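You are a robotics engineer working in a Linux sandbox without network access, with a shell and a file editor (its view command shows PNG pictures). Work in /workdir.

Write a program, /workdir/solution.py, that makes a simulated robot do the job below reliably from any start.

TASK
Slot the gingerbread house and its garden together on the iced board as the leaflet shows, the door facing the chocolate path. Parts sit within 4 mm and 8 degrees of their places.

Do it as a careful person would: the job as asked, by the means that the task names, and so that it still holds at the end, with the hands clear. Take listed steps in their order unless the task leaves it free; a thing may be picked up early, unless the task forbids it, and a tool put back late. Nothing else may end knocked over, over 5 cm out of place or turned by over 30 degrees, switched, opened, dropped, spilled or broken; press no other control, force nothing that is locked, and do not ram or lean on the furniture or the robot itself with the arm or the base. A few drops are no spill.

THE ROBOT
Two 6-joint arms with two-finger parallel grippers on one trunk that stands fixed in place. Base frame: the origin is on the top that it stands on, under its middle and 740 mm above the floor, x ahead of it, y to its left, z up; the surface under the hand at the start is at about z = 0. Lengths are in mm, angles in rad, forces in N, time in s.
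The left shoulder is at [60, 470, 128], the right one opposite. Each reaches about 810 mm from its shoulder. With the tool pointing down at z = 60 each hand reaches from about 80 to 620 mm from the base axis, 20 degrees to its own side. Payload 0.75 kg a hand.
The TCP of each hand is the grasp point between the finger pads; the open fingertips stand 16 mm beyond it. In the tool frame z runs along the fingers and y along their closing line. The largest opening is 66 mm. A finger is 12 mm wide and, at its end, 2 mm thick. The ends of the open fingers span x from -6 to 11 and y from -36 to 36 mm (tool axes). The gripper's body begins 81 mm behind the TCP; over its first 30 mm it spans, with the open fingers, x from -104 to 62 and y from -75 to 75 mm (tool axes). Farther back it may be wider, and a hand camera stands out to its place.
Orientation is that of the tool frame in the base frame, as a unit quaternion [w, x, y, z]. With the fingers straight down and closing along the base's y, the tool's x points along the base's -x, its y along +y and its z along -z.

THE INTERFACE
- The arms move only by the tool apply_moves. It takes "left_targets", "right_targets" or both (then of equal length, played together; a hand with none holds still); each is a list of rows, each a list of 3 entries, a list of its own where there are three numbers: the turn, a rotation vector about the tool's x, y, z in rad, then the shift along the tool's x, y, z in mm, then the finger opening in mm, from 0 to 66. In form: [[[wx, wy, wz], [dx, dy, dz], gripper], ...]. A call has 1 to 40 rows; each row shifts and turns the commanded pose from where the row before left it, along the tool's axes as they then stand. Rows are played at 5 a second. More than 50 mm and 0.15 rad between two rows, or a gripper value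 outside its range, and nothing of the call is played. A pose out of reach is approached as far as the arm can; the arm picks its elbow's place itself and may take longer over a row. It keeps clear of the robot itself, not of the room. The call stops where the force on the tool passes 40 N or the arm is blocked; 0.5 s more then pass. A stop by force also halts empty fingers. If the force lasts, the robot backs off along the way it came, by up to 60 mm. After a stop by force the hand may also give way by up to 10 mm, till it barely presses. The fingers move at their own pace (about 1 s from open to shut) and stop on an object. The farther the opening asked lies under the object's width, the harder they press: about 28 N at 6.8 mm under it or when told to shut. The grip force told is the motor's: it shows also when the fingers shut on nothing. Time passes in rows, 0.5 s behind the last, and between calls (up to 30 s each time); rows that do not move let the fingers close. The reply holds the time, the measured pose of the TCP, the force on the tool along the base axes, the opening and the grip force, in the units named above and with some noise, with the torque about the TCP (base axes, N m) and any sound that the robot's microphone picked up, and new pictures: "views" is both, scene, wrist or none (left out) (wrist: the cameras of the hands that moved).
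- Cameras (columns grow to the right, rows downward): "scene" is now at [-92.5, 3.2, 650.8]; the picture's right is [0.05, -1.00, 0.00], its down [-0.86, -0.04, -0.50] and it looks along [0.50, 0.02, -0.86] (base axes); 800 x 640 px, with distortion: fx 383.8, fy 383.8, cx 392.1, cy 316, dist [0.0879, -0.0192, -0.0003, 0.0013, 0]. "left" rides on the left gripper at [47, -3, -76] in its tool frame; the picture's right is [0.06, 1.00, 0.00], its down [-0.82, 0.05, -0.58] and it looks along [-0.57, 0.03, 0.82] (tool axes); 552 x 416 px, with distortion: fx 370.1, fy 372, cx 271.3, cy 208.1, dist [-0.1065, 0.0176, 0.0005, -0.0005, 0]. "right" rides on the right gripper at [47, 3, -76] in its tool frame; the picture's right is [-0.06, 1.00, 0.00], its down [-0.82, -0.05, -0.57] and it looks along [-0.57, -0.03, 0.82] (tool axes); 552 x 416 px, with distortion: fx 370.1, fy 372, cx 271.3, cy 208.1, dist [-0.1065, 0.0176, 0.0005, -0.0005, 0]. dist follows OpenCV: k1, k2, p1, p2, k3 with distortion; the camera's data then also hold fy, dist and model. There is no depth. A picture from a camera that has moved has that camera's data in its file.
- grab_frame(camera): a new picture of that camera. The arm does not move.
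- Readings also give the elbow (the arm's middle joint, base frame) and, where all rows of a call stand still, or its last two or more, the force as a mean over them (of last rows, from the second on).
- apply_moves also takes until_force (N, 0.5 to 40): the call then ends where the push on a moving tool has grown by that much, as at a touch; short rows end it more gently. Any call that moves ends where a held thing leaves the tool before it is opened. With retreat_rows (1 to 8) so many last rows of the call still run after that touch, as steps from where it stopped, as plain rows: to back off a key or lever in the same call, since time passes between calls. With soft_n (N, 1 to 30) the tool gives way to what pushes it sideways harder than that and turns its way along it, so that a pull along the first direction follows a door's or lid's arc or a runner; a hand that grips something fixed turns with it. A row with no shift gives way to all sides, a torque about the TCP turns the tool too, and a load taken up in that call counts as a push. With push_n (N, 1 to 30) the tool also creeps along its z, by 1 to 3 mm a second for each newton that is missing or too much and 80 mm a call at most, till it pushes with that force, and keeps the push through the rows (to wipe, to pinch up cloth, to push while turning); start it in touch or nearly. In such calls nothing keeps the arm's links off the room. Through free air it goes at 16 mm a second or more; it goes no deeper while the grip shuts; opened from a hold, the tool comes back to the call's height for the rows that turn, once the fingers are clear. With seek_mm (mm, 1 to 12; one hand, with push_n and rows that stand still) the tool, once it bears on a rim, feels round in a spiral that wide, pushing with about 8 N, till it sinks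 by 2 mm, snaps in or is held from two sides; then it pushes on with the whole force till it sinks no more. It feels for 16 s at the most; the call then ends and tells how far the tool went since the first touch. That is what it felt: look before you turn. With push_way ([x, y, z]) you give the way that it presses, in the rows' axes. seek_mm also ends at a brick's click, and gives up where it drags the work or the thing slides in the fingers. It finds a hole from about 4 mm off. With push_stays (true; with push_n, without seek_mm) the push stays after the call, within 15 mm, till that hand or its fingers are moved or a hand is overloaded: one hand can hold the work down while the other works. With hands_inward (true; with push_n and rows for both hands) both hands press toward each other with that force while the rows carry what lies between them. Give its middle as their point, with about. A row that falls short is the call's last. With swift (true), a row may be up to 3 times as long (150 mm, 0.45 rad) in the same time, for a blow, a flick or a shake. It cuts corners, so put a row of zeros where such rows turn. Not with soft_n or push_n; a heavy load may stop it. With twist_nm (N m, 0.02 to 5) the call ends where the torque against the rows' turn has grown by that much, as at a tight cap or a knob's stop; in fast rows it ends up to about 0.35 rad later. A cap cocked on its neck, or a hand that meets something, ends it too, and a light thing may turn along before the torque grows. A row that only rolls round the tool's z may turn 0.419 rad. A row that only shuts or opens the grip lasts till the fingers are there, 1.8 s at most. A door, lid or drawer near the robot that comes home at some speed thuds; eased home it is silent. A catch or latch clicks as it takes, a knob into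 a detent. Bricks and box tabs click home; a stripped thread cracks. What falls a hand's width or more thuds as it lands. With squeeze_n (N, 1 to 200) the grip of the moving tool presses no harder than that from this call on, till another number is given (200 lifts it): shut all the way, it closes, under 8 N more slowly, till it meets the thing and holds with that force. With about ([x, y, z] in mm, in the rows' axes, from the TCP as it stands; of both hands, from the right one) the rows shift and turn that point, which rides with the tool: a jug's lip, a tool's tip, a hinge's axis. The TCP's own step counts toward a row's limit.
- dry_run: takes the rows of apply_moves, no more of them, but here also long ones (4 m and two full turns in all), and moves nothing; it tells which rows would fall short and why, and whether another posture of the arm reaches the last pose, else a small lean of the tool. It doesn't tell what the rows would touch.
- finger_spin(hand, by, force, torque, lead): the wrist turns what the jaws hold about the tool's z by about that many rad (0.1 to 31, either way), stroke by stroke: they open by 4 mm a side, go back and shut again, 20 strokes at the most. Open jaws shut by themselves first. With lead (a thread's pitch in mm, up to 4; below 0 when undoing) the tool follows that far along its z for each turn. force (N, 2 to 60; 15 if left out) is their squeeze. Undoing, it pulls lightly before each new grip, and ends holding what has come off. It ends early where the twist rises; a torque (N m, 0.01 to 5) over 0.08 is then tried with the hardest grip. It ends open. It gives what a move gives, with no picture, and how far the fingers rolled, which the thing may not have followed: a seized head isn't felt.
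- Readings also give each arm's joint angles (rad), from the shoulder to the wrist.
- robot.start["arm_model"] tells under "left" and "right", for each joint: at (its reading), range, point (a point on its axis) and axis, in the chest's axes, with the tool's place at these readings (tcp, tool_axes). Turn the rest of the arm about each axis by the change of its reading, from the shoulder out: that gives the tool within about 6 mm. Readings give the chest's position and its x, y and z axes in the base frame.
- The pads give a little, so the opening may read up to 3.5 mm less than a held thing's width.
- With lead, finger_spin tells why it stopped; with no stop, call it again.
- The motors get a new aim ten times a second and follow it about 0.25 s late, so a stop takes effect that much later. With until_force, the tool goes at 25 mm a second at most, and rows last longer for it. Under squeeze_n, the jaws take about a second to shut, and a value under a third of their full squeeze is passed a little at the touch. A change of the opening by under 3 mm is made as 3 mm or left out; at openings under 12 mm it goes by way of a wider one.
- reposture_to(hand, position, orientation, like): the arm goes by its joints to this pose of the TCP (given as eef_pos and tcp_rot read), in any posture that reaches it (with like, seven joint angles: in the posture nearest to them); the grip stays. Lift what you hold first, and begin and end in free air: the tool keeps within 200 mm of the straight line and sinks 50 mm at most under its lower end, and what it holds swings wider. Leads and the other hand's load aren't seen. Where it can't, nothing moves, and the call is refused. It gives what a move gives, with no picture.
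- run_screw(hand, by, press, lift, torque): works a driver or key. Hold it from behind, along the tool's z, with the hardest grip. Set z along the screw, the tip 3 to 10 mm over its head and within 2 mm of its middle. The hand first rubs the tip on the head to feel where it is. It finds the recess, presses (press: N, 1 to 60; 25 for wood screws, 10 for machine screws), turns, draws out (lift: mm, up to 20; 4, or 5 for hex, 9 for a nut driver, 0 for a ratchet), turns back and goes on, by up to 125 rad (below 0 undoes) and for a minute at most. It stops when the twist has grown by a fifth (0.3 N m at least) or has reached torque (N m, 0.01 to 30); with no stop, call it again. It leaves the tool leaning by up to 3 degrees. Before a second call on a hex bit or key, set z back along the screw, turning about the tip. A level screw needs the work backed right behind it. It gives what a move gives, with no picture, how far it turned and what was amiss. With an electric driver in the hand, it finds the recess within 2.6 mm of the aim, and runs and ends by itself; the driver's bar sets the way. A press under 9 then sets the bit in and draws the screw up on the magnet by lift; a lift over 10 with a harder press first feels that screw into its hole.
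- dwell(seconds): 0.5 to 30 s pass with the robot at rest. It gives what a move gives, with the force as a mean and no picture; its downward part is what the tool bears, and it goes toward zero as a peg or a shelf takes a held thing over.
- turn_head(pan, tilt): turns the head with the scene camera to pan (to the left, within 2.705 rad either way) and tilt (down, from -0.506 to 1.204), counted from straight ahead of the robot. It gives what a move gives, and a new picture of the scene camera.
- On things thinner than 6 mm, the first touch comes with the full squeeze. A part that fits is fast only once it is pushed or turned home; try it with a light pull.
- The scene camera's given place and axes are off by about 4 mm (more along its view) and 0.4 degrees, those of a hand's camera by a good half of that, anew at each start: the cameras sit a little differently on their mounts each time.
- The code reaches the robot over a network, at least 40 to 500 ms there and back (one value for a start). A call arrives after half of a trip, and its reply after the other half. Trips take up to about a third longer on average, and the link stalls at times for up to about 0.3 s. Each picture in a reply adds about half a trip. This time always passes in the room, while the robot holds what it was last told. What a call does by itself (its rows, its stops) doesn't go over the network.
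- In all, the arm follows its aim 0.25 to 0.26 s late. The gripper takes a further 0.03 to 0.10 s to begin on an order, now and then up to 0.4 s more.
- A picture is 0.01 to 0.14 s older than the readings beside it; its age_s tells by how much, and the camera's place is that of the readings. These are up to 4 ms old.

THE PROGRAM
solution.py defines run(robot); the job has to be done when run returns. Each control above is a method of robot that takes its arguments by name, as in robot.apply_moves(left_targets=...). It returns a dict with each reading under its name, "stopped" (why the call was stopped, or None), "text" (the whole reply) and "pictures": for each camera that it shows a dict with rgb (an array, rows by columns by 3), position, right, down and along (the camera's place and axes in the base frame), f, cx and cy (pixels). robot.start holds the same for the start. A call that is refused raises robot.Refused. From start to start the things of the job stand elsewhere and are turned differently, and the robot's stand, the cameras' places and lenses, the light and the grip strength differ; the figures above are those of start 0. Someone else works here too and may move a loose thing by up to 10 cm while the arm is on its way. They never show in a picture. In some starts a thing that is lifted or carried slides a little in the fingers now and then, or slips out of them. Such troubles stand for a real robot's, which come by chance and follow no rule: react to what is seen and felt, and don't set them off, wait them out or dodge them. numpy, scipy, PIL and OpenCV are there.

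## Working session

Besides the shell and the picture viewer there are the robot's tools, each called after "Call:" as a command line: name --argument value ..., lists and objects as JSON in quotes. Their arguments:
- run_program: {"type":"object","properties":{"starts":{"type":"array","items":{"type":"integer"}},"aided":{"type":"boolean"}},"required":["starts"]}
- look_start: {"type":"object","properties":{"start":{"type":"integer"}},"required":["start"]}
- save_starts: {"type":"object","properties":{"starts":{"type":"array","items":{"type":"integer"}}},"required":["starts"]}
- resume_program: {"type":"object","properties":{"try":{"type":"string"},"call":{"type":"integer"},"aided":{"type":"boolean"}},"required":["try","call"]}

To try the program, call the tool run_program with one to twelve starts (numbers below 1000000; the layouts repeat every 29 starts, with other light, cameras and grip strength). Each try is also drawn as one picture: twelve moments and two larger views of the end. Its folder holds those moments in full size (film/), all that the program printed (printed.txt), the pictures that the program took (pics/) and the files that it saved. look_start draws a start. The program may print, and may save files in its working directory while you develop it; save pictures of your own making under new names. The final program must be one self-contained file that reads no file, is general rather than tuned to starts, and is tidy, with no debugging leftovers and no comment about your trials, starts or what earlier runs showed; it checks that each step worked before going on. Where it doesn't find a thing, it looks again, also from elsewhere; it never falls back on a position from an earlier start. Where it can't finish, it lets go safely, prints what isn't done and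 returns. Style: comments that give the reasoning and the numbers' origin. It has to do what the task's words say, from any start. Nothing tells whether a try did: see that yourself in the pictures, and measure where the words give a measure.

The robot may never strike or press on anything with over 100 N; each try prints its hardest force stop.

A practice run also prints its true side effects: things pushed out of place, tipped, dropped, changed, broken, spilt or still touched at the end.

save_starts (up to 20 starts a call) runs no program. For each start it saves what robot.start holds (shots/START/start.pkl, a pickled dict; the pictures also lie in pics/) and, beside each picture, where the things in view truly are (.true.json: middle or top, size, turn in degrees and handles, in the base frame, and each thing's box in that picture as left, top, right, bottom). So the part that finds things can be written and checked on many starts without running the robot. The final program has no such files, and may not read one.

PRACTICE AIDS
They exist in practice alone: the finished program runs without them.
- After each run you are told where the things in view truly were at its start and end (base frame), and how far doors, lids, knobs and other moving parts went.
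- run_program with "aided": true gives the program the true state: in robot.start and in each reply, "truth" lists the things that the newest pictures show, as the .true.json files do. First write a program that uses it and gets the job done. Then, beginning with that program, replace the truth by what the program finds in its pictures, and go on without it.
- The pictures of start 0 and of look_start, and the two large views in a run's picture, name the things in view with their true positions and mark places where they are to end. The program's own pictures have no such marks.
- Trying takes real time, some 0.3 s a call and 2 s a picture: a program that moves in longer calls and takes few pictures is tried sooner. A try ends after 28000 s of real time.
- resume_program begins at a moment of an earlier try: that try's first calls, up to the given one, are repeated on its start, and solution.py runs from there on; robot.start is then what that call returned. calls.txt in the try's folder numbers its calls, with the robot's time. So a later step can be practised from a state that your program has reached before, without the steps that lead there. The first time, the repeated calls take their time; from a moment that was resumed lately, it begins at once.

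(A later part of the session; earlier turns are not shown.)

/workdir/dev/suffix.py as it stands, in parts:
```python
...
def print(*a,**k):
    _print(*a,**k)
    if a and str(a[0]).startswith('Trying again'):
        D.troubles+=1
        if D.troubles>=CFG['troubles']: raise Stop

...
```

```bash
cd /workdir && for r in 043 044 045 046 047 048 049; do echo "=== $r"; d=$(ls -d runs/${r}_*); grep -n -B12 -A14 "squeeze_n *= *200" $d/solution.py | head -50 | cut -c1-200; grep -v '^$' $d/printed.txt | cut -c1-200 | tail -30; done | head -330
```

```text
=== 043
173-            if 'heard' in r['text']: raise SystemExit
174-        return r
175-    show('start '+S,robot.start)
176-    mv((0,0,-10),26,5)
177-    G=lambda r:'%.1f'%r[S+'_finger_gap']
178-    r=robot.grab_frame(camera=S);print([k for k in r if k!='pictures']);print(r['text'][:600])
179-    r=mv((0,0,0),20,4);print(r['text'])
180-    sg=1
181-    for sq in (200,6):
182-      for w,o in ((20,14),(20,10),(20,7),(20,6),(20,5),(12,6),(12,5),(12,3),(40,5),(60,30)):
183-        print(sq,w,o,end=': ')
184-        for k in range(4):
185:            a=mv((0,0,0),w,6,squeeze_n=200);sg=-sg
186-            b=mv((0,0,sg*1.),o,1,squeeze_n=sq);c=robot.dwell(seconds=.5);d=robot.dwell(seconds=1)
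187-            print('%s>%s(%.1f),%s,%s'%(G(a),G(b),b['t']-a['t'],G(c),G(d)),end=' | ')
188-        print()
189-
right_mean force: [3.0, 1.87, -3.53]
right_moment: [-0.1, 0.2, 0.07]
right_finger_gap: 20.4
right_finger_force: 0.0
right_joint angles: [0.499, 0.223, 0.0, 1.766, 0.276, 1.105, -1.36]
right_elbow: [169.0, -410.9, 407.1]
right joints allow a turn about the tool's z of: [4.363, -1.571]
chest position: [-0.1, 0.0, 128.0]
chest axes: [[1.0, 0.0, 0.0], [0.0, 1.0, 0.0], [0.0, 0.0, 1.0]]
head pan, tilt: [0.0, 1.002]
200 20 14: 20.4>13.6(1.3),13.6,13.6 | 19.6>13.6(1.4),13.6,13.6 | 19.6>13.6(1.3),13.6,13.6 | 19.6>13.6(1.3),13.6,13.6 | 
200 20 10: 19.6>9.0(1.4),9.0,9.0 | 20.0>10.0(1.3),10.0,10.0 | 20.0>10.0(0.9),10.0,10.0 | 20.0>10.0(1.3),10.0,10.0 | 
200 20 7: 20.0>6.2(0.9),6.2,6.2 | 20.2>6.4(1.3),6.4,6.4 | 20.4>6.8(1.4),6.8,6.8 | 19.6>7.4(1.3),7.4,7.4 | 
200 20 6: 20.4>6.8(1.4),6.8,6.8 | 19.8>5.6(0.9),5.6,5.6 | 19.6>5.2(1.3),5.2,5.2 | 20.4>6.4(1.4),6.4,6.4 | 
200 20 5: 19.6>5.0(1.4),5.0,5.0 | 20.0>6.0(1.3),6.0,6.0 | 20.0>6.0(0.9),6.0,6.0 | 20.0>4.0(1.3),4.0,4.0 | 
200 12 6: 12.0>6.0(1.4),6.0,6.0 | 12.0>6.0(1.4),6.0,6.0 | 12.0>6.2(1.3),6.2,6.2 | 12.2>6.4(0.9),6.4,6.4 | 
200 12 5: 12.4>4.8(1.3),4.8,4.8 | 11.8>5.6(1.4),5.6,5.6 | 11.6>5.0(1.3),5.0,5.0 | 12.0>4.2(0.9),4.2,4.2 | 
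200 12 3: 12.2>2.4(1.4),2.4,2.4 | 12.4>3.0(1.4),3.0,3.0 | 12.0>4.0(1.4),4.0,4.0 | 12.0>4.0(1.4),4.0,4.0 | 
200 40 5: 39.8>5.8(0.9),5.8,5.8 | 39.8>5.6(1.3),5.6,5.6 | 39.6>5.0(0.9),5.0,5.0 | 40.0>4.2(1.4),4.2,4.2 | 
200 60 30: 59.8>29.8(1.3),29.8,29.8 | 59.8>29.8(1.4),29.8,29.8 | 59.8>29.8(1.3),29.8,29.8 | 59.8>29.8(0.9),29.8,29.8 | 
6 20 14: 19.8>12.8(1.4),12.8,12.8 | 19.8>12.8(1.3),12.8,12.8 | 19.8>13.8(0.9),13.8,13.8 | 19.8>13.8(1.3),13.8,13.8 | 
6 20 10: 19.8>9.6(1.4),9.6,9.6 | 19.6>10.8(1.3),10.8,10.8 | 19.8>10.8(0.9),10.8,10.8 | 19.8>9.6(1.4),9.6,9.6 | 
6 20 7: 20.4>7.6(1.3),8.0,8.0 | 19.8>10.8(0.9),6.0,6.0 | 19.8>5.6(1.3),5.6,5.6 | 19.6>10.6(0.9),6.6,6.6 | 
6 20 6: 19.6>5.4(1.4),5.4,5.4 | 20.4>10.4(0.9),4.8,4.8 | 19.8>5.6(1.4),5.6,5.6 | 19.6>10.6(0.9),5.4,5.4 | 
6 20 5: 20.4>4.8(1.3),4.8,4.8 | 19.8>10.8(0.9),5.6,5.6 | 19.6>5.2(1.3),5.2,5.2 | 20.4>10.4(0.9),4.6,4.6 | 
6 12 6: 11.6>7.2(1.3),7.2,7.2 | 12.4>6.0(1.4),6.0,6.0 | 12.0>5.2(1.4),5.2,5.2 | 12.4>6.6(1.3),6.6,6.6 | 
6 12 5: 11.6>0.0(1.4),4.4,4.4 | 12.4>5.8(1.3),5.8,5.8 | 11.8>4.0(1.4),4.0,4.0 | 12.0>4.8(1.3),4.8,4.8 | 
6 12 3: 11.6>2.0(1.4),2.0,2.0 | 12.0>2.6(1.4),2.6,2.6 | 11.6>2.8(1.3),2.8,2.8 | 11.6>3.2(1.4),3.2,3.2 | 
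6 40 5: 40.2>21.2(1.5),4.2,4.2 | 40.2>31.2(0.9),13.2,4.4 | 40.4>22.6(1.4),5.0,5.0 | 40.0>30.0(0.9),12.0,5.0 | 
6 60 30: 60.2>44.2(1.4),32.2,29.2 | 60.2>45.0(1.4),30.4,30.4 | 60.4>51.4(0.9),33.4,30.4 | 60.4>39.6(1.7),30.6,30.6 | 
=== 044
171-        for n in ns:
172-            r=mv((0,0,0),o,n,squeeze_n=sq);print('%.1f/%.0f'%(r[S+'_finger_gap'],r[S+'_finger_force']),'CRASH'*('heard' in r['text']),end='')
173-            if 'heard' in r['text']: raise SystemExit
174-        return r
175-    show('start '+S,robot.start)
176-    G=lambda r:'%.2f:%.1f/%.0f'%(r['t']-t0,r[S+'_finger_gap'],r[S+'_finger_force'])
177-    r=robot.dry_run(**{S+'_targets':[[[0,0,0],[0,0,1],20]]});print(list(r),r['text'][:300])
178-    sg=1
179-    def poll(n):
180-        for i in range(n): print(G(robot.grab_frame(camera=S)),end=' ')
181-    for sq,w,o in ((6,40,0),(6,41,0),(6,42,0),(6,43,0),(3,40,0),(3,42,0),(6,40,5.5),(6,41,6.5),(6,42,7),(200,64,5.5),(200,64,4),(200,64,7)):
182-        print(sq,w,o,end=': ')
183:        a=mv((0,0,0),w,6,squeeze_n=200);sg=-sg;t0=a['t']
184-        b=mv((0,0,sg*.5),o,1,squeeze_n=sq);print(G(b),end=' ');poll(14);print()
185-
start left 273.9 [-0.  0. -0.] gap 24.5 F 0.1 f [ 0.9  0.7 -4.6]  
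['stopped', 'text', 'every row is in reach', 'pictures'] every row is in reach
6 40 0: 3.00:7.5/7 Traceback (most recent call last):
  File "<frozen runpy>", line 203, in _run_module_as_main
  File "<frozen runpy>", line 88, in _run_code
  File "solution.py", line 184, in run
    b=mv((0,0,sg*.5),o,1,squeeze_n=sq);print(G(b),end=' ');poll(14);print()
                                                           ~~~~^^^^
  File "solution.py", line 180, in poll
    for i in range(n): print(G(robot.grab_frame(camera=S)),end=' ')
                             ~^^^^^^^^^^^^^^^^^^^^^^^^^^^^
  File "solution.py", line 176, in <lambda>
    G=lambda r:'%.2f:%.1f/%.0f'%(r['t']-t0,r[S+'_finger_gap'],r[S+'_finger_force'])
                                 ~^^^^^
KeyError: 't'
=== 045
169-    def mv(d,o=0,n=1,**k): return robot.apply_moves(**{S+'_targets':[[[0,0,0],list(map(float,d)),o]]*n},**k)
170-    def go(o,sq=200,ns=(4,)):
171-        for n in ns:
172-            r=mv((0,0,0),o,n,squeeze_n=sq);print('%.1f/%.0f'%(r[S+'_finger_gap'],r[S+'_finger_force']),'CRASH'*('heard' in r['text']),end='')
173-            if 'heard' in r['text']: raise SystemExit
174-        return r
175-    show('start '+S,robot.start)
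176-    try:
177-      for sq in (200,6,2):
178-       for o in (8,7.5,7,6.5,6.1,6,5.9,5,4,3,2):
179-        print(sq,o,end=': ')
180-        for k in range(7):
181:            a=mv((0,0,0),14+k*.9,4,squeeze_n=200);print('%.1f>'%a[S+'_finger_gap'],end='');go(o,sq,(1,));r=robot.dwell(seconds=1.5);print('%.1f/%.0f'%(r[S+'_finger_gap'],r[S+'_finger_force']),end=
182-        print()
183-    except SystemExit: pass
184-
200 6.5: 14.3>6.8/18 6.8/18| 15.0>7.5/5 7.5/5| 15.6>6.8/19 6.8/18| 16.7>7.5/4 7.5/4| 17.3>6.8/18 6.8/18| 18.7>7.5/4 7.5/5| 19.4>6.8/18 6.8/18| 
200 6.1: 13.9>7.5/5 7.5/5| 14.6>6.8/18 6.8/18| 15.6>6.8/20 6.8/19| 16.7>7.5/5 7.5/5| 17.3>6.8/18 6.8/18| 18.7>7.5/5 7.5/5| 19.4>6.8/17 6.8/18| 
200 6: 13.9>6.8/19 6.8/19| 15.0>6.8/19 6.8/19| 15.6>6.8/20 6.8/19| 16.7>6.8/19 6.8/19| 17.7>6.8/19 6.8/19| 18.7>6.8/19 6.8/19| 19.7>6.8/20 6.8/19| 
200 5.9: 13.6>6.8/19 6.8/19| 14.6>6.8/20 6.8/20| 15.6>6.8/19 6.8/20| 16.7>6.8/20 6.8/20| 17.7>6.8/20 6.8/19| 18.7>6.8/20 6.8/19| 19.7>6.8/20 6.8/19| 
200 5: 13.6>6.8/19 6.8/18| 14.6>6.8/18 6.8/18| 15.6>6.8/19 6.8/19| 16.7>6.8/18 6.8/18| 17.7>6.8/18 6.8/18| 18.7>6.8/19 6.8/19| 19.7>6.8/19 6.8/19| 
200 4: 13.6>6.8/20 6.8/20| 14.6>6.8/19 6.8/19| 15.6>6.8/18 6.8/18| 16.7>6.8/17 6.8/18| 17.7>6.8/19 6.8/19| 18.7>6.8/20 6.8/20| 19.7>6.5/20 6.5/20| 
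200 3: 13.6>6.5/20 6.5/21| 14.6>6.5/20 6.5/21| 15.6>6.5/21 6.5/21| 16.7>6.5/21 6.5/20| 17.7>6.5/20 6.5/20| 18.7>6.5/20 6.5/20| 19.7>6.5/20 6.5/20| 
200 2: 13.6>6.8/14 6.8/14| 15.0>6.8/13 6.8/14| 16.0>6.8/13 6.8/12| 17.0>6.8/13 6.8/12| 18.0>6.8/13 6.8/14| 19.0>6.8/13 6.8/13| 20.1>6.8/12 6.8/13| 
6 8: 13.9>7.5/3 7.5/3| 14.6>7.8/1 7.8/1| 15.6>9.5/0 9.5/0| 16.7>10.5/0 11.9/2| 17.7>7.8/1 7.8/1| 18.7>9.5/0 9.5/0| 19.7>10.5/0 13.3/0| 
6 7.5: 14.3>7.8/1 7.8/2| 14.6>7.8/1 7.8/1| 15.6>9.2/0 9.2/0| 16.3>7.5/4 7.5/4| 17.3>7.8/1 7.8/1| 18.7>8.8/0 8.8/0| 19.7>7.5/3 7.5/4| 
6 7: 14.3>8.2/0 8.2/0| 15.3>8.8/0 8.8/0| 15.6>12.6/0 7.5/2| 17.0>7.5/3 7.5/3| 17.3>6.8/18 6.8/19| 18.7>12.6/0 8.2/0| 19.0>7.1/8 7.1/8| 
6 6.5: 14.3>6.8/18 6.8/18| 14.6>6.8/18 6.8/18| 15.6>7.1/10 7.1/10| 17.0>6.8/18 6.8/19| 17.7>6.8/18 6.8/18| 18.7>7.1/9 7.1/9| 19.0>6.8/24 6.5/19| 
6 6.1: 14.3>6.5/18 6.5/19| 15.3>8.8/0 6.5/20| 16.3>6.5/19 6.5/20| 16.3>7.1/5 7.1/5| 18.0>6.5/21 6.1/20| 18.4>6.5/19 6.5/19| 19.4>7.1/5 7.1/5| 
6 6: 13.9>6.5/20 6.5/20| 15.3>10.9/2 6.5/19| 15.3>9.5/0 6.5/18| 16.3>7.1/6 6.8/5| 18.0>6.5/20 6.5/19| 18.4>6.5/19 6.5/19| 19.4>7.1/5 7.1/5| 
6 5.9: 13.9>6.5/19 6.5/19| 15.3>6.5/12 6.5/12| 15.6>6.8/10 6.8/9| 16.7>6.5/19 6.5/20| 17.3>8.2/0 6.5/19| 18.4>6.5/19 6.5/18| 19.4>7.1/4 7.1/4| 
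6 5: 13.9>6.5/19 6.5/19| 15.3>6.5/12 6.5/13| 15.6>6.5/11 6.5/11| 16.7>7.1/4 7.1/4| 18.0>6.5/15 6.5/16| 18.4>6.5/12 6.5/12| 19.7>6.5/20 6.5/19| 
6 4: 14.3>6.5/16 6.5/16| 15.3>6.5/11 6.5/11| 15.6>6.8/10 6.8/9| 16.7>7.1/4 7.1/4| 18.0>6.5/13 6.5/14| 18.4>6.5/12 6.5/12| 19.7>7.1/4 7.1/5| 
6 3: 13.9>6.5/20 6.5/19| 15.3>6.5/13 6.5/13| 15.6>6.8/6 6.8/6| 17.0>6.5/20 6.5/20| 17.3>6.5/19 6.5/19| 18.4>6.5/13 6.5/13| 19.4>7.1/5 7.1/5| 
6 2: 13.9>6.5/19 6.5/19| 15.3>6.5/13 6.5/12| 15.6>6.5/11 6.5/12| 16.7>7.1/5 7.1/4| 18.0>6.5/15 6.5/15| 18.4>6.5/12 6.5/12| 19.7>6.5/19 6.5/20| 
2 8: 14.3>6.8/6 7.5/0| 14.6>7.1/5 8.2/0| 16.0>8.2/0 8.2/0| 17.0>6.8/6 7.8/0| 17.7>7.5/0 7.5/0| 18.7>7.5/0 7.5/0| 19.4>8.8/0 8.8/0| 
2 7.5: 13.9>7.1/3 7.1/3| 15.3>7.1/2 7.1/3| 16.3>8.5/0 8.5/0| 16.7>6.5/12 7.5/1| 17.3>7.1/5 8.2/0| 19.0>8.2/0 8.2/0| 19.0>7.8/0 7.8/0| 
2 7: 13.9>6.8/7 7.5/0| 14.6>7.1/4 7.1/5| 16.0>8.2/0 8.2/0| 17.0>6.8/6 7.1/2| 17.3>6.8/6 7.1/2| 18.4>6.5/14 7.5/1| 19.4>6.5/12 7.5/0| 
2 6.5: 14.3>6.8/8 6.8/9| 15.0>7.1/4 7.1/4| 16.0>9.9/2 7.1/9| 16.7>6.5/13 7.1/2| 17.3>6.8/6 6.8/6| 19.0>6.5/17 6.1/25| 19.0>6.5/15 7.1/2| 
2 6.1: 14.3>6.5/25 6.1/25| 15.0>7.1/2 7.1/3| 16.0>6.5/14 6.5/15| 16.3>6.5/12 6.5/13| 17.3>6.1/25 6.1/25| 18.0>7.1/2 7.1/3| 19.0>6.5/19 6.1/19| 
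2 6: 14.3>6.5/25 6.1/25| 15.0>7.1/3 7.1/3| 16.0>6.5/25 6.1/26| 17.0>6.1/25 6.1/25| 18.0>7.1/2 7.1/3| 18.0>7.1/2 7.1/2| 19.0>6.5/14 6.5/14| 
2 5.9: 14.3>6.5/19 6.1/19| 15.3>7.1/2 7.1/2| 16.3>6.5/15 6.5/14| 16.3>6.5/12 6.5/13| 17.3>6.5/25 6.1/25| 18.0>7.1/2 7.1/3| 19.0>6.5/14 6.5/15| 
2 5: 14.3>6.5/25 7.1/3| 15.0>6.5/15 6.5/15| 15.3>7.1/2 7.1/1| 16.3>6.5/14 6.5/13| 17.3>6.1/3 7.1/2| 18.0>7.1/3 7.1/3| 19.0>6.5/15 6.5/14| 
2 4: 14.3>6.1/24 7.1/3| 15.0>7.1/3 7.1/2| 16.0>6.5/14 6.5/14| 16.3>6.5/12 6.5/12| 17.3>6.5/25 7.1/3| 18.0>6.5/15 6.5/15| 19.4>6.5/12 6.5/13| 
2 3: 14.6>6.5/25 7.1/4| 15.0>7.1/3 7.1/3| 16.0>6.1/24 7.1/3| 17.0>7.1/2 7.1/2| 17.3>6.1/19 6.1/19| 18.4>7.1/2 7.1/2| 19.0>6.1/25 7.1/3| 
2 2: 13.9>6.1/25 7.1/3| 15.0>7.1/3 7.1/3| 16.0>6.5/15 6.5/15| 16.3>6.5/12 6.5/13| 17.3>6.5/25 7.1/3| 18.0>7.1/2 7.1/2| 19.0>6.5/15 6.5/14| 
=== 046
173-            if 'heard' in r['text']: raise SystemExit
174-        return r
175-    show('start '+S,robot.start)
176-    def seq(os,sq=200):
177-        rows=[[[0,0,0],[0,0,.6*(-1)**i],o] for i,o in enumerate(os)]
178-        if len(rows)%2: rows.append([[0,0,0],[0,0,-.6],os[-1]])
179-        return robot.apply_moves(**{S+'_targets':rows},squeeze_n=sq)
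180-    G=lambda r:'%.1f/%.0f'%(r[S+'_finger_gap'],r[S+'_finger_force'])
181-    for k in (1,2,3):
182-       for o in (6.5,5.5,4.5,3.5):
183-        print(k,o,end=': ')
184-        for j in range(6):
185:            mv((0,0,0),20,3,squeeze_n=200);a=mv((0,0,0),12+j*1.1,4)
186-            b=seq([o]*k+[7.3]);r=robot.dwell(seconds=1.5);print('%.1f>%s(%.1f) %s'%(a[S+'_finger_gap'],G(b),b['t']-a['t'],G(r)),end='| ')
187-        print()
188-
start left 273.9 [-0.  0. -0.] gap 24.5 F 0.1 f [ 0.9  0.7 -4.6]  
1 6.5: 12.2>6.8/17(2.0) 7.1/18| 12.9>7.5/5(1.3) 7.5/4| 14.6>10.9/1(2.2) 7.8/2| 15.6>7.5/5(1.2) 7.5/5| 16.7>7.8/2(1.2) 7.8/2| 16.7>7.5/5(1.3) 7.5/5| 
1 5.5: 11.6>7.8/3(1.6) 7.8/2| 12.6>7.1/19(2.0) 7.1/18| 13.9>6.8/18(2.0) 6.8/18| 15.0>6.8/18(2.0) 6.8/17| 16.0>6.8/18(2.0) 7.8/2| 16.7>10.2/1(2.2) 7.8/2| 
1 4.5: 11.9>13.9/0(1.8) 8.2/0| 13.3>6.8/18(2.0) 7.1/18| 13.9>14.3/0(1.7) 10.5/0| 15.0>7.8/3(1.8) 7.8/3| 16.7>6.8/18(2.0) 6.8/17| 16.7>14.3/0(1.8) 7.8/3| 
1 3.5: 11.6>8.5/0(2.4) 7.8/2| 12.6>6.8/18(2.0) 7.8/2| 13.6>7.8/1(2.0) 7.8/0| 15.6>7.8/1(2.0) 7.8/1| 16.7>7.8/0(2.0) 11.9/0| 16.7>7.8/2(2.0) 7.8/1| 
2 6.5: 11.9>7.5/4(1.6) 7.5/5| 13.3>11.6/0(2.4) 7.8/1| 13.6>7.8/2(2.2) 7.8/2| 15.6>7.8/1(2.4) 7.8/1| 16.7>7.5/5(1.8) 7.5/5| 17.3>7.8/1(2.4) 7.8/2| 
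2 5.5: 11.9>7.1/18(1.9) 7.5/2| 12.6>7.8/1(2.3) 7.8/1| 13.9>7.8/1(2.4) 7.8/2| 15.6>11.2/1(2.6) 10.5/0| 16.7>7.8/1(2.4) 7.8/1| 16.7>7.8/1(2.1) 7.8/1| 
2 4.5: 11.9>6.8/18(2.2) 7.8/1| 12.9>6.8/18(2.2) 7.8/0| 13.9>7.8/1(2.2) 7.8/1| 15.0>7.8/0(2.1) 7.5/2| 16.7>7.8/1(2.4) 7.8/1| 16.7>7.8/0(2.1) 7.8/0| 
2 3.5: 11.9>7.8/1(2.2) 7.8/1| 12.6>7.8/2(2.4) 7.8/1| 13.6>7.8/1(2.3) 7.8/1| 15.6>7.8/1(2.4) 7.8/2| 16.7>7.8/2(2.4) 7.8/1| 16.7>7.8/1(2.3) 7.8/1| 
3 6.5: 11.6>7.8/1(2.5) 7.8/1| 12.9>7.5/5(1.6) 7.5/5| 14.3>7.8/1(2.4) 7.8/0| 15.6>7.8/1(2.4) 7.8/0| 16.7>7.5/5(1.6) 7.5/5| 17.3>7.8/1(2.4) 7.8/1| 
3 5.5: 11.6>7.8/1(2.0) 7.8/1| 12.6>7.8/1(2.4) 7.8/1| 13.6>7.8/1(2.4) 7.8/1| 15.6>7.8/1(2.4) 7.8/1| 16.7>7.8/1(2.2) 7.8/1| 16.7>7.8/1(2.4) 7.8/0| 
3 4.5: 11.6>7.8/2(2.8) 7.8/1| 12.6>7.8/1(2.4) 7.8/1| 13.6>7.8/1(2.4) 7.8/1| 15.6>7.8/1(2.4) 7.8/1| 16.7>7.8/1(2.3) 7.8/1| 16.7>7.8/1(2.4) 7.8/1| 
3 3.5: 11.6>7.8/2(2.4) 7.8/1| 12.6>7.8/1(2.2) 7.8/1| 13.6>7.8/2(2.3) 7.8/1| 15.6>7.8/1(2.4) 7.8/1| 16.7>7.8/1(2.2) 7.8/1| 16.7>7.8/1(2.5) 7.8/1| 
=== 047
168-        return bad
169-    def mv(d,o=0,n=1,**k): return robot.apply_moves(**{S+'_targets':[[[0,0,0],list(map(float,d)),o]]*n},**k)
170-    def go(o,sq=200,ns=(4,)):
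171-        for n in ns:
172-            r=mv((0,0,0),o,n,squeeze_n=sq);print('%.1f/%.0f'%(r[S+'_finger_gap'],r[S+'_finger_force']),'CRASH'*('heard' in r['text']),end='')
173-            if 'heard' in r['text']: raise SystemExit
174-        return r
175-    show('start '+S,robot.start)
176-    try:
177-      for o in (2,2.4,2,2.4,2.7,2.9):
178-        print(o,end=': ')
179-        for k in range(12):
180:            a=mv((0,0,0),13+k*1.1,3,squeeze_n=200);print('%.1f>'%a[S+'_finger_gap'],end='');r=go(o,200,(1,));print('(%.1f)'%(r['t']-a['t']),end='| ')
181-        print()
182-    except SystemExit: pass
183-
start right 574.5 [0. 0. 0.] gap 26.4 F 0.1 f [-1.3 -4.3 -1. ]  
2: 13.4>2.0/0 CRASH
=== 048
170-    def go(o,sq=200,ns=(4,)):
171-        for n in ns:
172-            r=mv((0,0,0),o,n,squeeze_n=sq);print('%.1f/%.0f'%(r[S+'_finger_gap'],r[S+'_finger_force']),'CRASH'*('heard' in r['text']),end='')
173-            if 'heard' in r['text']: raise SystemExit
174-        return r
175-    show('start '+S,robot.start)
176-    G=lambda r:'%.1f/%.0f'%(r[S+'_finger_gap'],r[S+'_finger_force'])
177-    j=0;n=0
178-    for o,sq in ((0,4),(0,6),(0,7.9),(0,10),(4.5,7.9),(4.5,200)):
179-        print(o,sq,end=': ')
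180-        for k in range(7):
181-            while True:
182:                j+=1;a=mv((0,0,0),13+j*.77%6,3,squeeze_n=200);b=mv((0,0,0),7.4,4,squeeze_n=6);c=robot.dwell(seconds=1)
183-                if c[S+'_finger_force']>1.8: break
184-            d=mv((0,0,.6*(-1)**k),o,1,squeeze_n=sq);e=robot.dwell(seconds=.5);f=robot.dwell(seconds=1.5)
185-            print('%s>%s(%.1f) %s %s'%(G(c),G(d),d['t']-c['t'],G(e),G(f)),end='| ')
186-            if 'heard' in d['text']+e['text']+f['text']: print('CRASH');return
187-        print(j)
188-
start left 273.9 [-0.  0. -0.] gap 24.5 F 0.1 f [ 0.9  0.7 -4.6]  
0 4: 7.8/3>7.8/3(0.8) 7.8/2 7.8/4| 7.8/2>6.8/18(1.0) 6.8/18 6.8/18| 7.8/3>7.8/2(0.8) 7.8/3 7.8/3| 7.5/4>7.5/5(0.8) 7.5/4 7.5/4| 7.8/2>6.8/18(1.1) 6.8/18 6.8/18| 7.5/4>7.5/5(0.8) 7.5/4 7.5/5| 7.5/4>7.5
0 6: 7.8/3>6.8/19(0.8) 6.8/19 6.8/19| 7.5/5>7.5/5(0.9) 7.5/5 7.5/4| 7.5/4>7.5/4(0.8) 7.5/5 7.5/4| 7.5/4>7.5/4(0.8) 7.5/4 7.5/4| 7.8/2>6.8/18(1.1) 6.8/18 6.8/18| 7.8/3>6.8/19(1.0) 6.8/18 6.8/18| 7.8/2>
0 7.9: 7.5/5>6.8/20(1.4) 6.8/20 6.8/19| 6.8/17>6.8/14(1.0) 6.8/14 6.8/14| 7.5/4>6.8/19(1.0) 6.8/19 6.8/19| 7.5/5>6.8/20(1.3) 6.8/19 6.8/19| 7.5/4>6.8/19(1.0) 6.8/19 6.8/20| 7.8/2>6.8/18(1.0) 6.8/18 6.
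0 10: 7.5/4>6.8/19(1.1) 6.8/19 6.8/19| 7.1/14>7.1/13(0.8) 7.1/13 7.1/13| 7.5/3>6.8/19(1.0) 6.8/19 6.8/19| 7.5/4>6.8/19(0.9) 6.8/19 6.8/19| 7.5/4>6.8/19(0.9) 6.8/20 6.8/19| 7.5/4>6.8/19(1.1) 6.8/19 6.8
4.5 7.9: 7.5/4>6.8/20(1.3) 6.8/20 6.8/19| 7.8/2>6.8/18(1.0) 6.8/19 6.8/18| 7.8/3>6.8/19(1.1) 6.8/19 6.8/19| 7.5/4>6.8/19(1.1) 6.8/19 6.8/19| 7.5/3>6.8/19(0.9) 6.8/19 6.8/18| 7.5/4>6.8/19(0.9) 6.8/19 6
4.5 200: 7.8/2>6.8/18(0.9) 6.8/18 6.8/18| 7.5/2>6.8/19(0.9) 6.8/19 6.8/18| 7.5/3>6.8/19(1.0) 6.8/19 6.8/20| 7.5/4>6.8/20(1.0) 6.8/19 6.8/19| 7.5/4>6.8/19(0.9) 6.8/19 6.8/19| 7.5/4>6.8/19(1.0) 6.8/19 6
=== 049
171-        for n in ns:
172-            r=mv((0,0,0),o,n,squeeze_n=sq);print('%.1f/%.0f'%(r[S+'_finger_gap'],r[S+'_finger_force']),'CRASH'*('heard' in r['text']),end='')
173-            if 'heard' in r['text']: raise SystemExit
174-        return r
175-    show('start '+S,robot.start)
176-    G=lambda r:'%.1f/%.0f'%(r[S+'_finger_gap'],r[S+'_finger_force'])
177-    j=0
178-    for sq in (7.9,7,8.5,10):
179-        out=[]
180-        for k in range(44):
181-            j+=1
182-            if k%11==0: mv((0,0,0),66 if k%22 else 30,3,squeeze_n=sq)
183:            mv((0,0,0),24+j*.37%3,1,squeeze_n=sq);a=mv((0,0,0),10+k%11*.9,3,squeeze_n=200);a=robot.dwell(seconds=.5)
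184-            d=mv((0,0,0),0,1,squeeze_n=sq);f=robot.dwell(seconds=1)
185-            out.append((a[S+'_finger_gap'],d[S+'_finger_force'],f[S+'_finger_force'],d['t']-a['t']))
186-            if 'heard' in d['text']+f['text']: print('CRASH',out[-1]);break
187-        print(sq,end=': ');last=None
188-        for s,f1,f2,t in sorted(out):
189-            if s!=last: print('| %.1f>'%s,end='');last=s
190-            print('%.0f'%f2 if abs(f1-f2)<2 else '%.0f:%.0f'%(f1,f2),end=',' if t<1.6 else '*,')
191-        print()
192-
start left 273.9 [-0.  0. -0.] gap 24.5 F 0.1 f [ 0.9  0.7 -4.6]  
7.9: | 9.5>11,| 9.9>9,| 10.2>7,| 10.5>7,7,| 11.2>18,18,18,| 11.6>15,17,18,| 11.9>15,| 12.9>8,8,11,20,| 13.3>7,7,20,| 13.6>18,| 14.3>18,18,| 14.6>18,18,| 15.6>8,8,11,18,| 16.0>7,| 16.3>6,8,| 16.7>19,| 
7: | 9.2>12,| 9.9>8,8,8,| 10.9>18,| 11.2>18,18,18,| 11.6>17,18,18,| 11.9>17,| 12.9>8,10,9,10,| 13.3>7,7,8,17,| 14.3>10,18,18,| 15.0>16,18,| 15.6>8,8,10,10,| 16.0>6,7,| 16.3>18,| 16.7>5,| 17.3>10,17,18
8.5: | 9.2>12,| 9.9>9,| 10.2>7,7,| 10.9>18,| 11.2>18,18,18,| 11.6>17,18,18,18,| 12.6>10,| 12.9>8,10,10,| 13.3>7,7,19,| 13.9>18,| 14.3>18,18,| 14.6>13,17,| 15.0>16,| 15.6>8,10,20,| 16.0>18,| 16.3>20,| 
10: | 9.2>12,| 9.5>11,| 9.9>9,| 10.2>20,| 10.5>19,| 10.9>18,19,| 11.2>19,| 11.6>12,15,18,17,| 12.6>8,11,| 12.9>19,20,| 13.3>20,| 13.6>10,20,| 13.9>20,20,| 14.6>16,19,19,| 15.6>16*,17,17*,18,| 16.7>10,
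```

```bash
cd /workdir && grep -n "GRASP" runs/083_start109/printed.txt | head -3; grep -n "GRASP" runs/083_start114/printed.txt | head -3; sed -n '125,150p' runs/083_start109/calls.txt | cut -c1-150; wc -l runs/083_start109/calls.txt; sed -n '150,176p' runs/049_start21/solution.py
```

```text
35: 104  307  198s   GRASP left w8.0 in 9: from 9.3 to 7.0/13
49: 173  406  251s   GRASP left w8.0 in 9: from 9.5 to 7.0/13
63: 276  565  327s   GRASP left w8.0 in 37: from 9.7 to 7.2/12
48: 137  327  223s   GRASP right w6.5 in 13: from 7.6 to 5.9/9
62: 207  422  269s   GRASP left w8.0 in 13: from 9.2 to 7.0/15
76: 300  547  333s   GRASP left w8.0 in 25: from 9.2 to 7.0/15
125 342.4 s apply_moves
126 343.4 s apply_moves
127 344.4 s apply_moves
128 345.4 s apply_moves
129 346.5 s apply_moves
130 347.5 s apply_moves
131 348.5 s apply_moves
132 349.5 s apply_moves
133 350.5 s apply_moves
134 351.5 s apply_moves
135 357.2 s apply_moves
136 358.2 s apply_moves
137 359.6 s apply_moves
138 360.8 s apply_moves
139 362.6 s dwell
140 363.6 s apply_moves
141 364.6 s apply_moves
142 365.6 s apply_moves
143 366.6 s apply_moves
144 367.5 s apply_moves
145 368.5 s apply_moves
146 369.5 s apply_moves
147 370.5 s apply_moves
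148 371.5 s apply_moves
149 372.7 s apply_moves
150 374.4 s turn_head
2261 runs/083_start109/calls.txt
def read_joints(reply, side):
    """The motors' angles. Each reading is rounded, so angles and tool pose are blended by their steps."""
    q = np.delete(reply[side + "_joint angles"], 2) * JOINT_SIGN[side]
    told, T = read_tool(reply, side), forward(side, q)
    weight = 1 / np.repeat([0.06, 0.0006, 0.0008], [3, 3, 6])
    gap = np.r_[told[:3, 3] - T[:3, 3], turn_of(told @ inverse(T)), np.zeros(6)]
    rows = np.vstack([jacobian(side, q), np.eye(6)])
    return q + np.linalg.lstsq(rows * weight[:, None], gap * weight, rcond=None)[0]


PINCH=np.array([5.,0,9])
def run(robot):
    np.set_printoptions(suppress=True,precision=1,linewidth=200)
    S='left' if robot.start['left_finger_gap']<robot.start['right_finger_gap'] else 'right'
    T0=read_tool(robot.start,S)
    def show(tag,r):
        bad='heard' in r['text']
        print(tag,r['t'],apply(inverse(T0)@read_tool(r,S),PINCH)-PINCH,'gap',r[S+'_finger_gap'],'F',r[S+'_finger_force'],'f',T0[:3,:3].T@r[S+'_ft_force'],r['stopped'] or '','CRASH'*bad)
        return bad
    def mv(d,o=0,n=1,**k): return robot.apply_moves(**{S+'_targets':[[[0,0,0],list(map(float,d)),o]]*n},**k)
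    def go(o,sq=200,ns=(4,)):
        for n in ns:
            r=mv((0,0,0),o,n,squeeze_n=sq);print('%.1f/%.0f'%(r[S+'_finger_gap'],r[S+'_finger_force']),'CRASH'*('heard' in r['text']),end='')
            if 'heard' in r['text']: raise SystemExit
        return r
    show('start '+S,robot.start)
    G=lambda r:'%.1f/%.0f'%(r[S+'_finger_gap'],r[S+'_finger_force'])
```

```bash
cd /workdir && cat > solution.py <<'E'
import pickle
def run(robot):
    S='left' if robot.start['left_finger_gap']<robot.start['right_finger_gap'] else 'right'
    def mv(o,sq,n=1): return robot.apply_moves(**{S+'_targets':[[[0,0,0],[0,0,0],o]]*n},squeeze_n=sq)
    g=lambda r:r[S+'_finger_gap'];f=lambda r:r[S+'_finger_force']
    out=[];j=0
    try:
      for s1 in (200,5):
        for a in (9.6,10,10.4,10.8):
            print(s1,a,end=': ')
            for k in range(12):
                j+=1;s2=(4,5,6)[k%3]
                w=mv(17+j*.77%9,200);b=mv(a,s1);c=robot.dwell(seconds=1)
                d=mv(0,s2);e=robot.dwell(seconds=1.5)
                out.append((s1,a,s2,g(w),g(b),g(c),f(c),g(d),f(d),g(e),f(e)))
                print('%.1f%s%.1f>%.0f'%(g(w),'>' if abs(g(b)-g(c))<.1 else '~',g(c),f(e)),end=' ')
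                if any('heard' in r['text'] for r in (b,c,d,e)): print('CRASH');raise SystemExit
            print()
    except SystemExit: pass
    for s2 in (4,5,6):
        print(s2,' '.join('%.1f>%.0f%s'%(o[5],o[10],'(%.0f)'%o[8] if abs(o[8]-o[10])>2 else '') for o in sorted(out,key=lambda o:o[5]) if o[2]==s2))
E
```

```text
(no output)
```

Call:
resume_program --try "083_start109" --call 95

```text
start 109: the program ran to its end; ended at 1085 s after 480 calls; force stops 0; side effects: gb wall is still touched; picture: runs/084_start109/film.png
truly, at the start (base frame, mm): iced house board middle [310.0, 42.0, 13.0], turned -90.0 degrees; gingerbread side wall middle [255.0, 386.0, 54.0], turned -88.0 degrees; door gable middle [305.0, 387.0, 67.0], turned -88.0 degrees; gingerbread roof panel middle [215.0, -325.0, 32.0], turned 0.0 degrees; biscuit tree middle [358.0, 269.0, 56.0], turned -88.0 degrees; biscuit fence middle [365.0, -197.0, 33.0], turned -90.0 degrees; lollipop middle [424.0, -178.0, 10.0], turned -134.0 degrees; gingerbread side wall middle [205.0, 384.0, 54.0], turned -88.0 degrees; window gable middle [355.0, 389.0, 67.0], turned -88.0 degrees; gingerbread roof panel middle [354.0, -337.0, 32.0], turned 98.0 degrees; biscuit tree middle [308.0, 267.0, 56.0], turned -88.0 degrees; biscuit fence middle [315.0, -197.0, 33.0], turned -90.0 degrees; lollipop middle [433.0, -230.0, 9.0], turned 133.0 degrees; gingerbread chimney middle [216.0, -185.0, 41.0], turned -89.0 degrees; gingerbread man middle [258.0, 266.0, 54.0], turned -88.0 degrees; biscuit snowman middle [208.0, 264.0, 54.0], turned -88.0 degrees
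truly, at the end (base frame, mm): iced house board middle [310.0, 42.0, 13.0], turned -90.0 degrees; gingerbread side wall middle [255.0, 386.0, 54.0], turned -89.0 degrees; door gable middle [305.0, 387.0, 67.0], turned -88.0 degrees; gingerbread roof panel middle [215.0, -325.0, 32.0], turned 0.0 degrees; biscuit tree middle [358.0, 269.0, 56.0], turned -88.0 degrees; biscuit fence middle [365.0, -197.0, 33.0], turned -90.0 degrees; lollipop middle [424.0, -178.0, 10.0], turned -134.0 degrees; gingerbread side wall middle [205.0, 384.0, 54.0], turned -88.0 degrees; window gable middle [355.0, 389.0, 67.0], turned -88.0 degrees; gingerbread roof panel middle [354.0, -337.0, 32.0], turned 98.0 degrees; biscuit tree middle [308.0, 267.0, 56.0], turned -88.0 degrees; biscuit fence middle [315.0, -197.0, 33.0], turned -90.0 degrees; lollipop middle [433.0, -230.0, 9.0], turned 133.0 degrees; gingerbread chimney middle [216.0, -185.0, 41.0], turned -89.0 degrees; gingerbread man middle [258.0, 266.0, 54.0], turned -88.0 degrees; biscuit snowman middle [208.0, 264.0, 54.0], turned -88.0 degrees
200 9.6: 17.3>8.6>18 18.6>9.1>14 19.8>9.3>13 19.8>9.7>12 20.7>9.7>12 21.9>9.7>12 23.0>9.7>11 23.0>9.7>11 23.9>9.7>12 24.9>9.7>11 25.8>9.7>11 16.9>9.9>11 
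200 10: 17.9>9.9>12 18.8>9.9>11 19.9>9.7>11 19.9>9.7>11 20.9>9.7>12 21.9>9.7>11 23.0>9.9>11 23.9>9.7>10 23.9>9.9>12 24.9>9.9>12 25.8>9.7>11 17.9>9.9>11 
200 10.4: 17.9>10.8>5 19.4>10.3>7 19.9>9.9>7 20.9>9.9>4 21.3>10.3>6 22.0>10.1>6 23.0>10.1>4 23.2>10.3>5 23.9>10.1>6 25.1>10.1>4 26.2>10.3>5 18.1>10.1>6 
200 10.8: 18.1>11.0>6 19.0>11.0>8 19.9>10.8>8 20.7>10.8>6 22.0>11.0>8 21.9>10.8>9 22.8>10.8>6 23.9>11.0>7 24.9>10.8>8 25.8>10.8>6 16.9>11.0>8 17.9>10.8>9 
5 9.6: 18.8~9.1>5 19.2>8.2>7 19.9>9.9>7 20.9>10.6>3 22.2>8.4>7 23.0>9.9>7 23.0>9.9>4 24.1~9.3>7 24.9>7.8>8 25.8>9.7>4 17.1>10.1>6 18.1>9.3>7 
5 10: 18.8>8.4>5 19.9>10.1>6 21.1~10.8>7 20.9>10.8>6 22.0~11.0>6 23.0>9.9>7 23.9>10.8>6 23.9~9.3>7 24.9~13.1>4 26.0>10.1>6 18.1~10.4>4 18.1>10.8>9 
5 10.4: 18.8~10.3>4 19.9>10.1>6 20.9>10.8>8 21.9~11.4>4 22.0~11.8>8 23.0>9.9>8 23.8>10.8>6 25.1~11.2>8 24.9>10.6>9 16.7>9.7>5 18.1>11.0>8 18.8~11.4>8 
5 10.8: 19.8>11.6>6 19.9>9.9>7 20.9>10.8>7 21.9~11.2>6 23.0>9.9>7 23.0~10.8>8 23.8>10.8>6 24.9>11.8>7 25.8~10.6>8 17.9>10.8>6 17.9>10.8>8 18.8~11.6>8 
4 8.4>5 8.6>18 9.1>5 9.7>12 9.7>11 9.7>11 9.7>11 9.7>4 9.7>5 9.9>12 9.9>11 9.9>12 9.9>4 9.9>4 10.1>4 10.1>4 10.1>6 10.3>4 10.6>3 10.8>5 10.8>6 10.8>6 10.8>6 10.8>6 10.8>6 10.8>6 10.8>6 10.8>6 11.0>6 11.2>6 11.4>4 11.6>6
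5 8.2>7 8.4>7 9.1>14 9.3>7 9.3>7 9.7>12 9.7>11 9.7>11 9.7>12 9.7>10 9.7>11 9.9>11 9.9>7 9.9>7 10.1>6 10.1>6 10.1>6 10.3>7 10.3>6 10.3>5 10.3>5 10.4>4 10.8>8 11.0>8 11.0>8 11.0>7 11.0>8 11.0>6 11.0>8 11.2>8 11.8>8 11.8>7
6 7.8>8 9.3>13 9.3>7 9.7>12 9.7>12 9.7>11 9.7>11 9.9>11 9.9>12 9.9>11 9.9>7 9.9>7 9.9>7 9.9>7 9.9>8 10.1>6 10.1>6 10.1>6 10.6>9 10.6>8 10.8>8 10.8>9 10.8>8 10.8>9 10.8>7 10.8>9 10.8>8 10.8>7 10.8>8 11.4>8 11.6>8 13.1>4
```

```bash
cd /workdir && grep -n "^SPARE" src/*.py; cat > solution.py <<'E'
import pickle
def run(robot):
    S='left' if robot.start['left_finger_gap']<robot.start['right_finger_gap'] else 'right'
    def mv(o,sq,n=1): return robot.apply_moves(**{S+'_targets':[[[0,0,0],[0,0,0],o]]*n},squeeze_n=sq)
    g=lambda r:r[S+'_finger_gap'];f=lambda r:r[S+'_finger_force']
    out=[];j=0
    try:
      for a,s2 in ((10,5),(10,6),(10.8,6),(10.8,7),(9.8,7.9),(11.5,6),(14,6),(14,7),(None,6)):
            print(a,s2,end=': ')
            for k in range(14):
                j+=1
                w=mv(14+k*.9+j*.37%.9,200);b=mv(a,200) if a else w;c=robot.dwell(seconds=.5)
                d=mv(0,s2);e=robot.dwell(seconds=1.5)
                print('%.1f%s%.1f>%.0f%s'%(g(w),'>' if abs(g(b)-g(c))<.1 else '~',g(c),f(e),'(%.0f)'%f(d) if abs(f(d)-f(e))>2 else ''),end='/%.1f '%(d['t']-c['t']))
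                if any('heard' in r['text'] for r in (b,c,d,e)): print('CRASH');raise SystemExit
            print()
    except SystemExit: pass
E
```

```text
src/60_plan.py:112:SPARE = 7.0         # the fingers need to open at least so much beyond the part
```

Call:
resume_program --try "083_start109" --call 95

```text
start 109: the program ran to its end; ended at 1240 s after 616 calls; force stops 0; side effects: gb wall is still touched; picture: runs/085_start109/film.png
truly, at the start (base frame, mm): iced house board middle [310.0, 42.0, 13.0], turned -90.0 degrees; gingerbread side wall middle [255.0, 386.0, 54.0], turned -88.0 degrees; door gable middle [305.0, 387.0, 67.0], turned -88.0 degrees; gingerbread roof panel middle [215.0, -325.0, 32.0], turned 0.0 degrees; biscuit tree middle [358.0, 269.0, 56.0], turned -88.0 degrees; biscuit fence middle [365.0, -197.0, 33.0], turned -90.0 degrees; lollipop middle [424.0, -178.0, 10.0], turned -134.0 degrees; gingerbread side wall middle [205.0, 384.0, 54.0], turned -88.0 degrees; window gable middle [355.0, 389.0, 67.0], turned -88.0 degrees; gingerbread roof panel middle [354.0, -337.0, 32.0], turned 98.0 degrees; biscuit tree middle [308.0, 267.0, 56.0], turned -88.0 degrees; biscuit fence middle [315.0, -197.0, 33.0], turned -90.0 degrees; lollipop middle [433.0, -230.0, 9.0], turned 133.0 degrees; gingerbread chimney middle [216.0, -185.0, 41.0], turned -89.0 degrees; gingerbread man middle [258.0, 266.0, 54.0], turned -88.0 degrees; biscuit snowman middle [208.0, 264.0, 54.0], turned -88.0 degrees
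truly, at the end (base frame, mm): iced house board middle [310.0, 42.0, 13.0], turned -90.0 degrees; gingerbread side wall middle [255.0, 387.0, 54.0], turned -89.0 degrees; door gable middle [305.0, 387.0, 67.0], turned -88.0 degrees; gingerbread roof panel middle [215.0, -325.0, 32.0], turned 0.0 degrees; biscuit tree middle [358.0, 269.0, 56.0], turned -88.0 degrees; biscuit fence middle [365.0, -197.0, 33.0], turned -90.0 degrees; lollipop middle [424.0, -178.0, 10.0], turned -134.0 degrees; gingerbread side wall middle [205.0, 384.0, 54.0], turned -88.0 degrees; window gable middle [355.0, 389.0, 67.0], turned -88.0 degrees; gingerbread roof panel middle [354.0, -337.0, 32.0], turned 98.0 degrees; biscuit tree middle [308.0, 267.0, 56.0], turned -88.0 degrees; biscuit fence middle [315.0, -197.0, 33.0], turned -90.0 degrees; lollipop middle [433.0, -230.0, 9.0], turned 133.0 degrees; gingerbread chimney middle [216.0, -185.0, 41.0], turned -89.0 degrees; gingerbread man middle [258.0, 266.0, 54.0], turned -88.0 degrees; biscuit snowman middle [208.0, 264.0, 54.0], turned -88.0 degrees
10 5: 14.2>10.3>7(33)/1.2 16.1>10.1>6/1.2 16.1>10.1>6/1.2 17.1>10.1>6/1.2 18.1>10.1>6/1.2 19.2>10.1>6/1.2 20.1>10.1>6/1.2 20.1>10.1>6/1.2 22.0>10.1>6/1.2 22.0>10.1>6/1.2 23.2>10.1>6/1.2 25.1>10.1>6/1.2 25.1>10.1>6/1.2 26.0>10.1>6/1.2 
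10 6: 14.1>10.1>6/1.2 15.0>10.1>7/1.2 17.1>10.1>7/1.2 17.1>10.1>6/1.1 18.1>10.1>6/1.2 19.2>10.1>6/1.2 20.1>10.1>6/1.2 20.1>10.1>6/1.2 21.1>10.1>6/1.2 23.2>10.1>6/1.2 23.2>10.1>6/1.2 24.1>10.1>6/1.2 25.1>10.1>6/1.2 26.0>10.1>6/1.2 
10.8 6: 15.0>11.0>8/1.9 15.0>11.0>8/1.9 16.9>10.8>9/1.9 16.9>10.8>9/1.7 17.9>10.8>9/2.1 19.9>10.8>7/1.9 19.9>11.0>8/1.7 20.9>10.8>9/1.9 21.9>10.8>7(9)/1.9 23.0>11.0>9/1.9 23.0>10.8>8/1.7 23.8>10.8>8/1.7 25.8>10.8>9/1.7 25.8>10.8>9/1.9 
10.8 7: 14.8>10.8>9/1.9 14.8>10.8>9/1.9 15.8>10.8>8/1.9 17.9>10.8>8/1.8 17.9>10.8>9/1.9 18.8>10.8>9/1.9 19.8>10.8>8/1.7 20.7>10.6>8/1.9 21.7>10.6>8/1.9 22.6>10.6>9/1.9 23.8>10.6>9/1.9 23.8>10.6>8/1.7 25.6>10.6>9/1.9 25.6>10.6>9/1.7 
9.8 7.9: 14.6>9.5>9/1.2 15.8>9.3>10/1.2 15.8>9.3>10/1.2 17.7>9.3>10/1.2 17.7>9.3>10/1.2 18.6>9.3>10/1.2 20.5>9.3>10/1.2 20.5>9.3>10/1.2 21.7>9.3>10/1.2 22.6>9.3>10/1.2 23.6>9.3>10/1.2 24.5>9.3>10/1.2 25.6>9.3>10/1.2 26.6>9.3>11/1.2 
11.5 6: 14.6>11.6>8/1.9 15.8>11.8>8/1.9 15.8>11.8>8/1.9 16.7>11.8>9/1.9 18.6>11.8>8/1.9 18.8>11.8>8/1.9 19.8>11.8>8/1.7 20.7>11.8>8/1.9 21.9>11.8>8/1.9 22.6>11.8>8/1.7 23.8>11.8>8/2.0 24.7>11.8>8/1.7 24.9>11.8>8/2.1 25.6>11.8>8/1.9 
14 6: 14.6>14.6>8/2.1 15.8>15.8>9/2.1 16.7>13.7>7/2.4 16.7>13.9>8/1.4 17.9>13.9>7/1.9 19.8>13.9>8/1.4 19.8>13.9>7/1.9 20.7>13.9>8/1.4 21.9>13.9>7/1.9 22.8>13.9>8/1.4 22.8>13.9>7/1.9 23.8>13.9>8/1.4 25.8>13.9>7/1.9 25.8>13.9>8/1.4 
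14 7: 14.8>14.8>9/2.1 14.6>14.6>8/1.9 16.7>13.7>9/1.4 17.7>13.7>9/1.4 17.7>13.7>7/1.9 18.8>13.9>8/1.4 19.8>13.7>8/1.4 20.7>13.7>10/1.4 21.7>13.7>8/1.9 22.8>13.9>8/1.4 23.8>13.7>9/1.4 23.8>13.7>9/1.4 25.6>13.7>7/1.9 25.8>13.9>8/1.4 
None 6: 14.6>14.6>9/2.1 15.8>15.8>8/1.5 15.8>15.8>8/2.1 17.7>17.7>8/2.3 17.7>17.7>7/2.3 18.8>18.8>8/2.3 20.7>20.7>8/2.5 20.7>20.7>9/2.5 21.7>21.7>8/2.5 22.6>22.6>6/2.5 23.8>23.8>8/2.9 24.7>24.7>8/2.7 24.7>24.7>9/2.7 26.8>26.8>9/2.9
```

```bash
cd /workdir && cat > solution.py <<'E'
import pickle
def run(robot):
    S='left' if robot.start['left_finger_gap']<robot.start['right_finger_gap'] else 'right'
    def mv(o,sq,n=1): return robot.apply_moves(**{S+'_targets':[[[0,0,0],[0,0,0],o]]*n},squeeze_n=sq)
    g=lambda r:r[S+'_finger_gap'];f=lambda r:r[S+'_finger_force']
    out=[];j=0
    try:
      for a,s2 in ((9.6,4),(9.6,5),(9.4,4),(9.8,4)):
            res=[]
            for k in range(40):
                j+=1
                mv(30+j*.77%36 if k%4 else 66,s2);robot.dwell(seconds=.5)
                mv(15+j*.37%10,7.9);w=robot.dwell(seconds=1);b=mv(a,200);c=robot.dwell(seconds=1)
                if g(c)<8.7: res.append((g(c),'skip'));continue
                d=mv(0,s2);e=robot.dwell(seconds=1)
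                res.append((g(c),'%.0f%s%s'%(f(e),'(%.0f)'%f(d) if abs(f(d)-f(e))>2 else '','*' if d['t']-c['t']>1.5 else '')))
                if any('heard' in r['text'] for r in (w,b,c,d,e)): print('CRASH',res[-1],[('heard' in r['text'],g(r)) for r in (w,b,c,d,e)]);break
            print(a,s2,end=': ')
            for p in sorted({r[0] for r in res}): print('%.1f>'%p+','.join(r[1] for r in res if r[0]==p),end=' ')
            print()
            if len(res)<40: break
    except SystemExit: pass
E
```

```text
(no output)
```

Call:
resume_program --try "083_start114" --call 1407

```text
start 114: the program ran to its end; ended at 2076 s after 56 calls; force stops 0; side effects: gb fence broken; picture: runs/086_start114/film.png
truly, at the start (base frame, mm): iced house board middle [291.0, 39.0, 13.0], turned -14.0 degrees; gingerbread side wall middle [325.0, 403.0, 54.0], turned -89.0 degrees; door gable middle [375.0, 404.0, 67.0], turned -89.0 degrees; gingerbread roof panel middle [265.0, -325.0, 32.0], turned 0.0 degrees; biscuit tree middle [428.0, 285.0, 56.0], turned -89.0 degrees; biscuit fence middle [415.0, -197.0, 33.0], turned -90.0 degrees; lollipop middle [324.0, -132.0, 5.0], turned -107.0 degrees; gingerbread side wall middle [275.0, 401.0, 54.0], turned -89.0 degrees; window gable middle [425.0, 405.0, 67.0], turned -89.0 degrees; gingerbread roof panel middle [385.0, -325.0, 32.0], turned 0.0 degrees; biscuit tree middle [378.0, 284.0, 56.0], turned -89.0 degrees; biscuit fence middle [365.0, -197.0, 33.0], turned -90.0 degrees; lollipop middle [310.0, -222.0, 45.0], turned -90.0 degrees; gingerbread chimney middle [238.0, -166.0, 41.0], turned -177.0 degrees; gingerbread man middle [328.0, 283.0, 54.0], turned -89.0 degrees; biscuit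 snowman middle [278.0, 281.0, 54.0], turned -89.0 degrees
truly, at the end (base frame, mm): iced house board middle [291.0, 39.0, 13.0], turned -14.0 degrees; gingerbread side wall middle [255.0, 84.0, 60.0], turned -104.0 degrees; door gable middle [289.0, 34.0, 85.0], turned 166.0 degrees; gingerbread roof panel middle [254.0, 85.0, 127.0], turned 166.0 degrees; biscuit tree middle [418.0, 70.0, 62.0], turned 167.0 degrees; biscuit fence middle [-14652.0, 4044.0, -60715.0], turned -90.0 degrees; lollipop middle [239.0, -26.0, 51.0], turned 165.0 degrees; gingerbread side wall middle [343.0, 63.0, 60.0], turned 76.0 degrees; window gable middle [308.0, 112.0, 85.0], turned -14.0 degrees; gingerbread roof panel middle [344.0, 64.0, 127.0], turned -14.0 degrees; biscuit tree middle [193.0, 124.0, 62.0], turned 166.0 degrees; biscuit fence middle [363.0, -81.0, 39.0], turned -14.0 degrees; lollipop middle [309.0, -43.0, 51.0], turned -18.0 degrees; gingerbread chimney middle [299.0, 75.0, 165.0], turned 166.0 degrees; gingerbread man middle [172.0, 21.0, 60.0], turned -13.0 degrees; biscuit snowman middle [389.0, -31.0, 60.0], turned -15.0 degrees
CRASH (10.1, '4') [(False, 17.1), (False, 10.1), (False, 10.1), (True, 0.0), (False, 0.0)]
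9.6 4: 8.7>20 9.0>18 9.2>16 9.5>15,15 9.8>11 10.1>4
```

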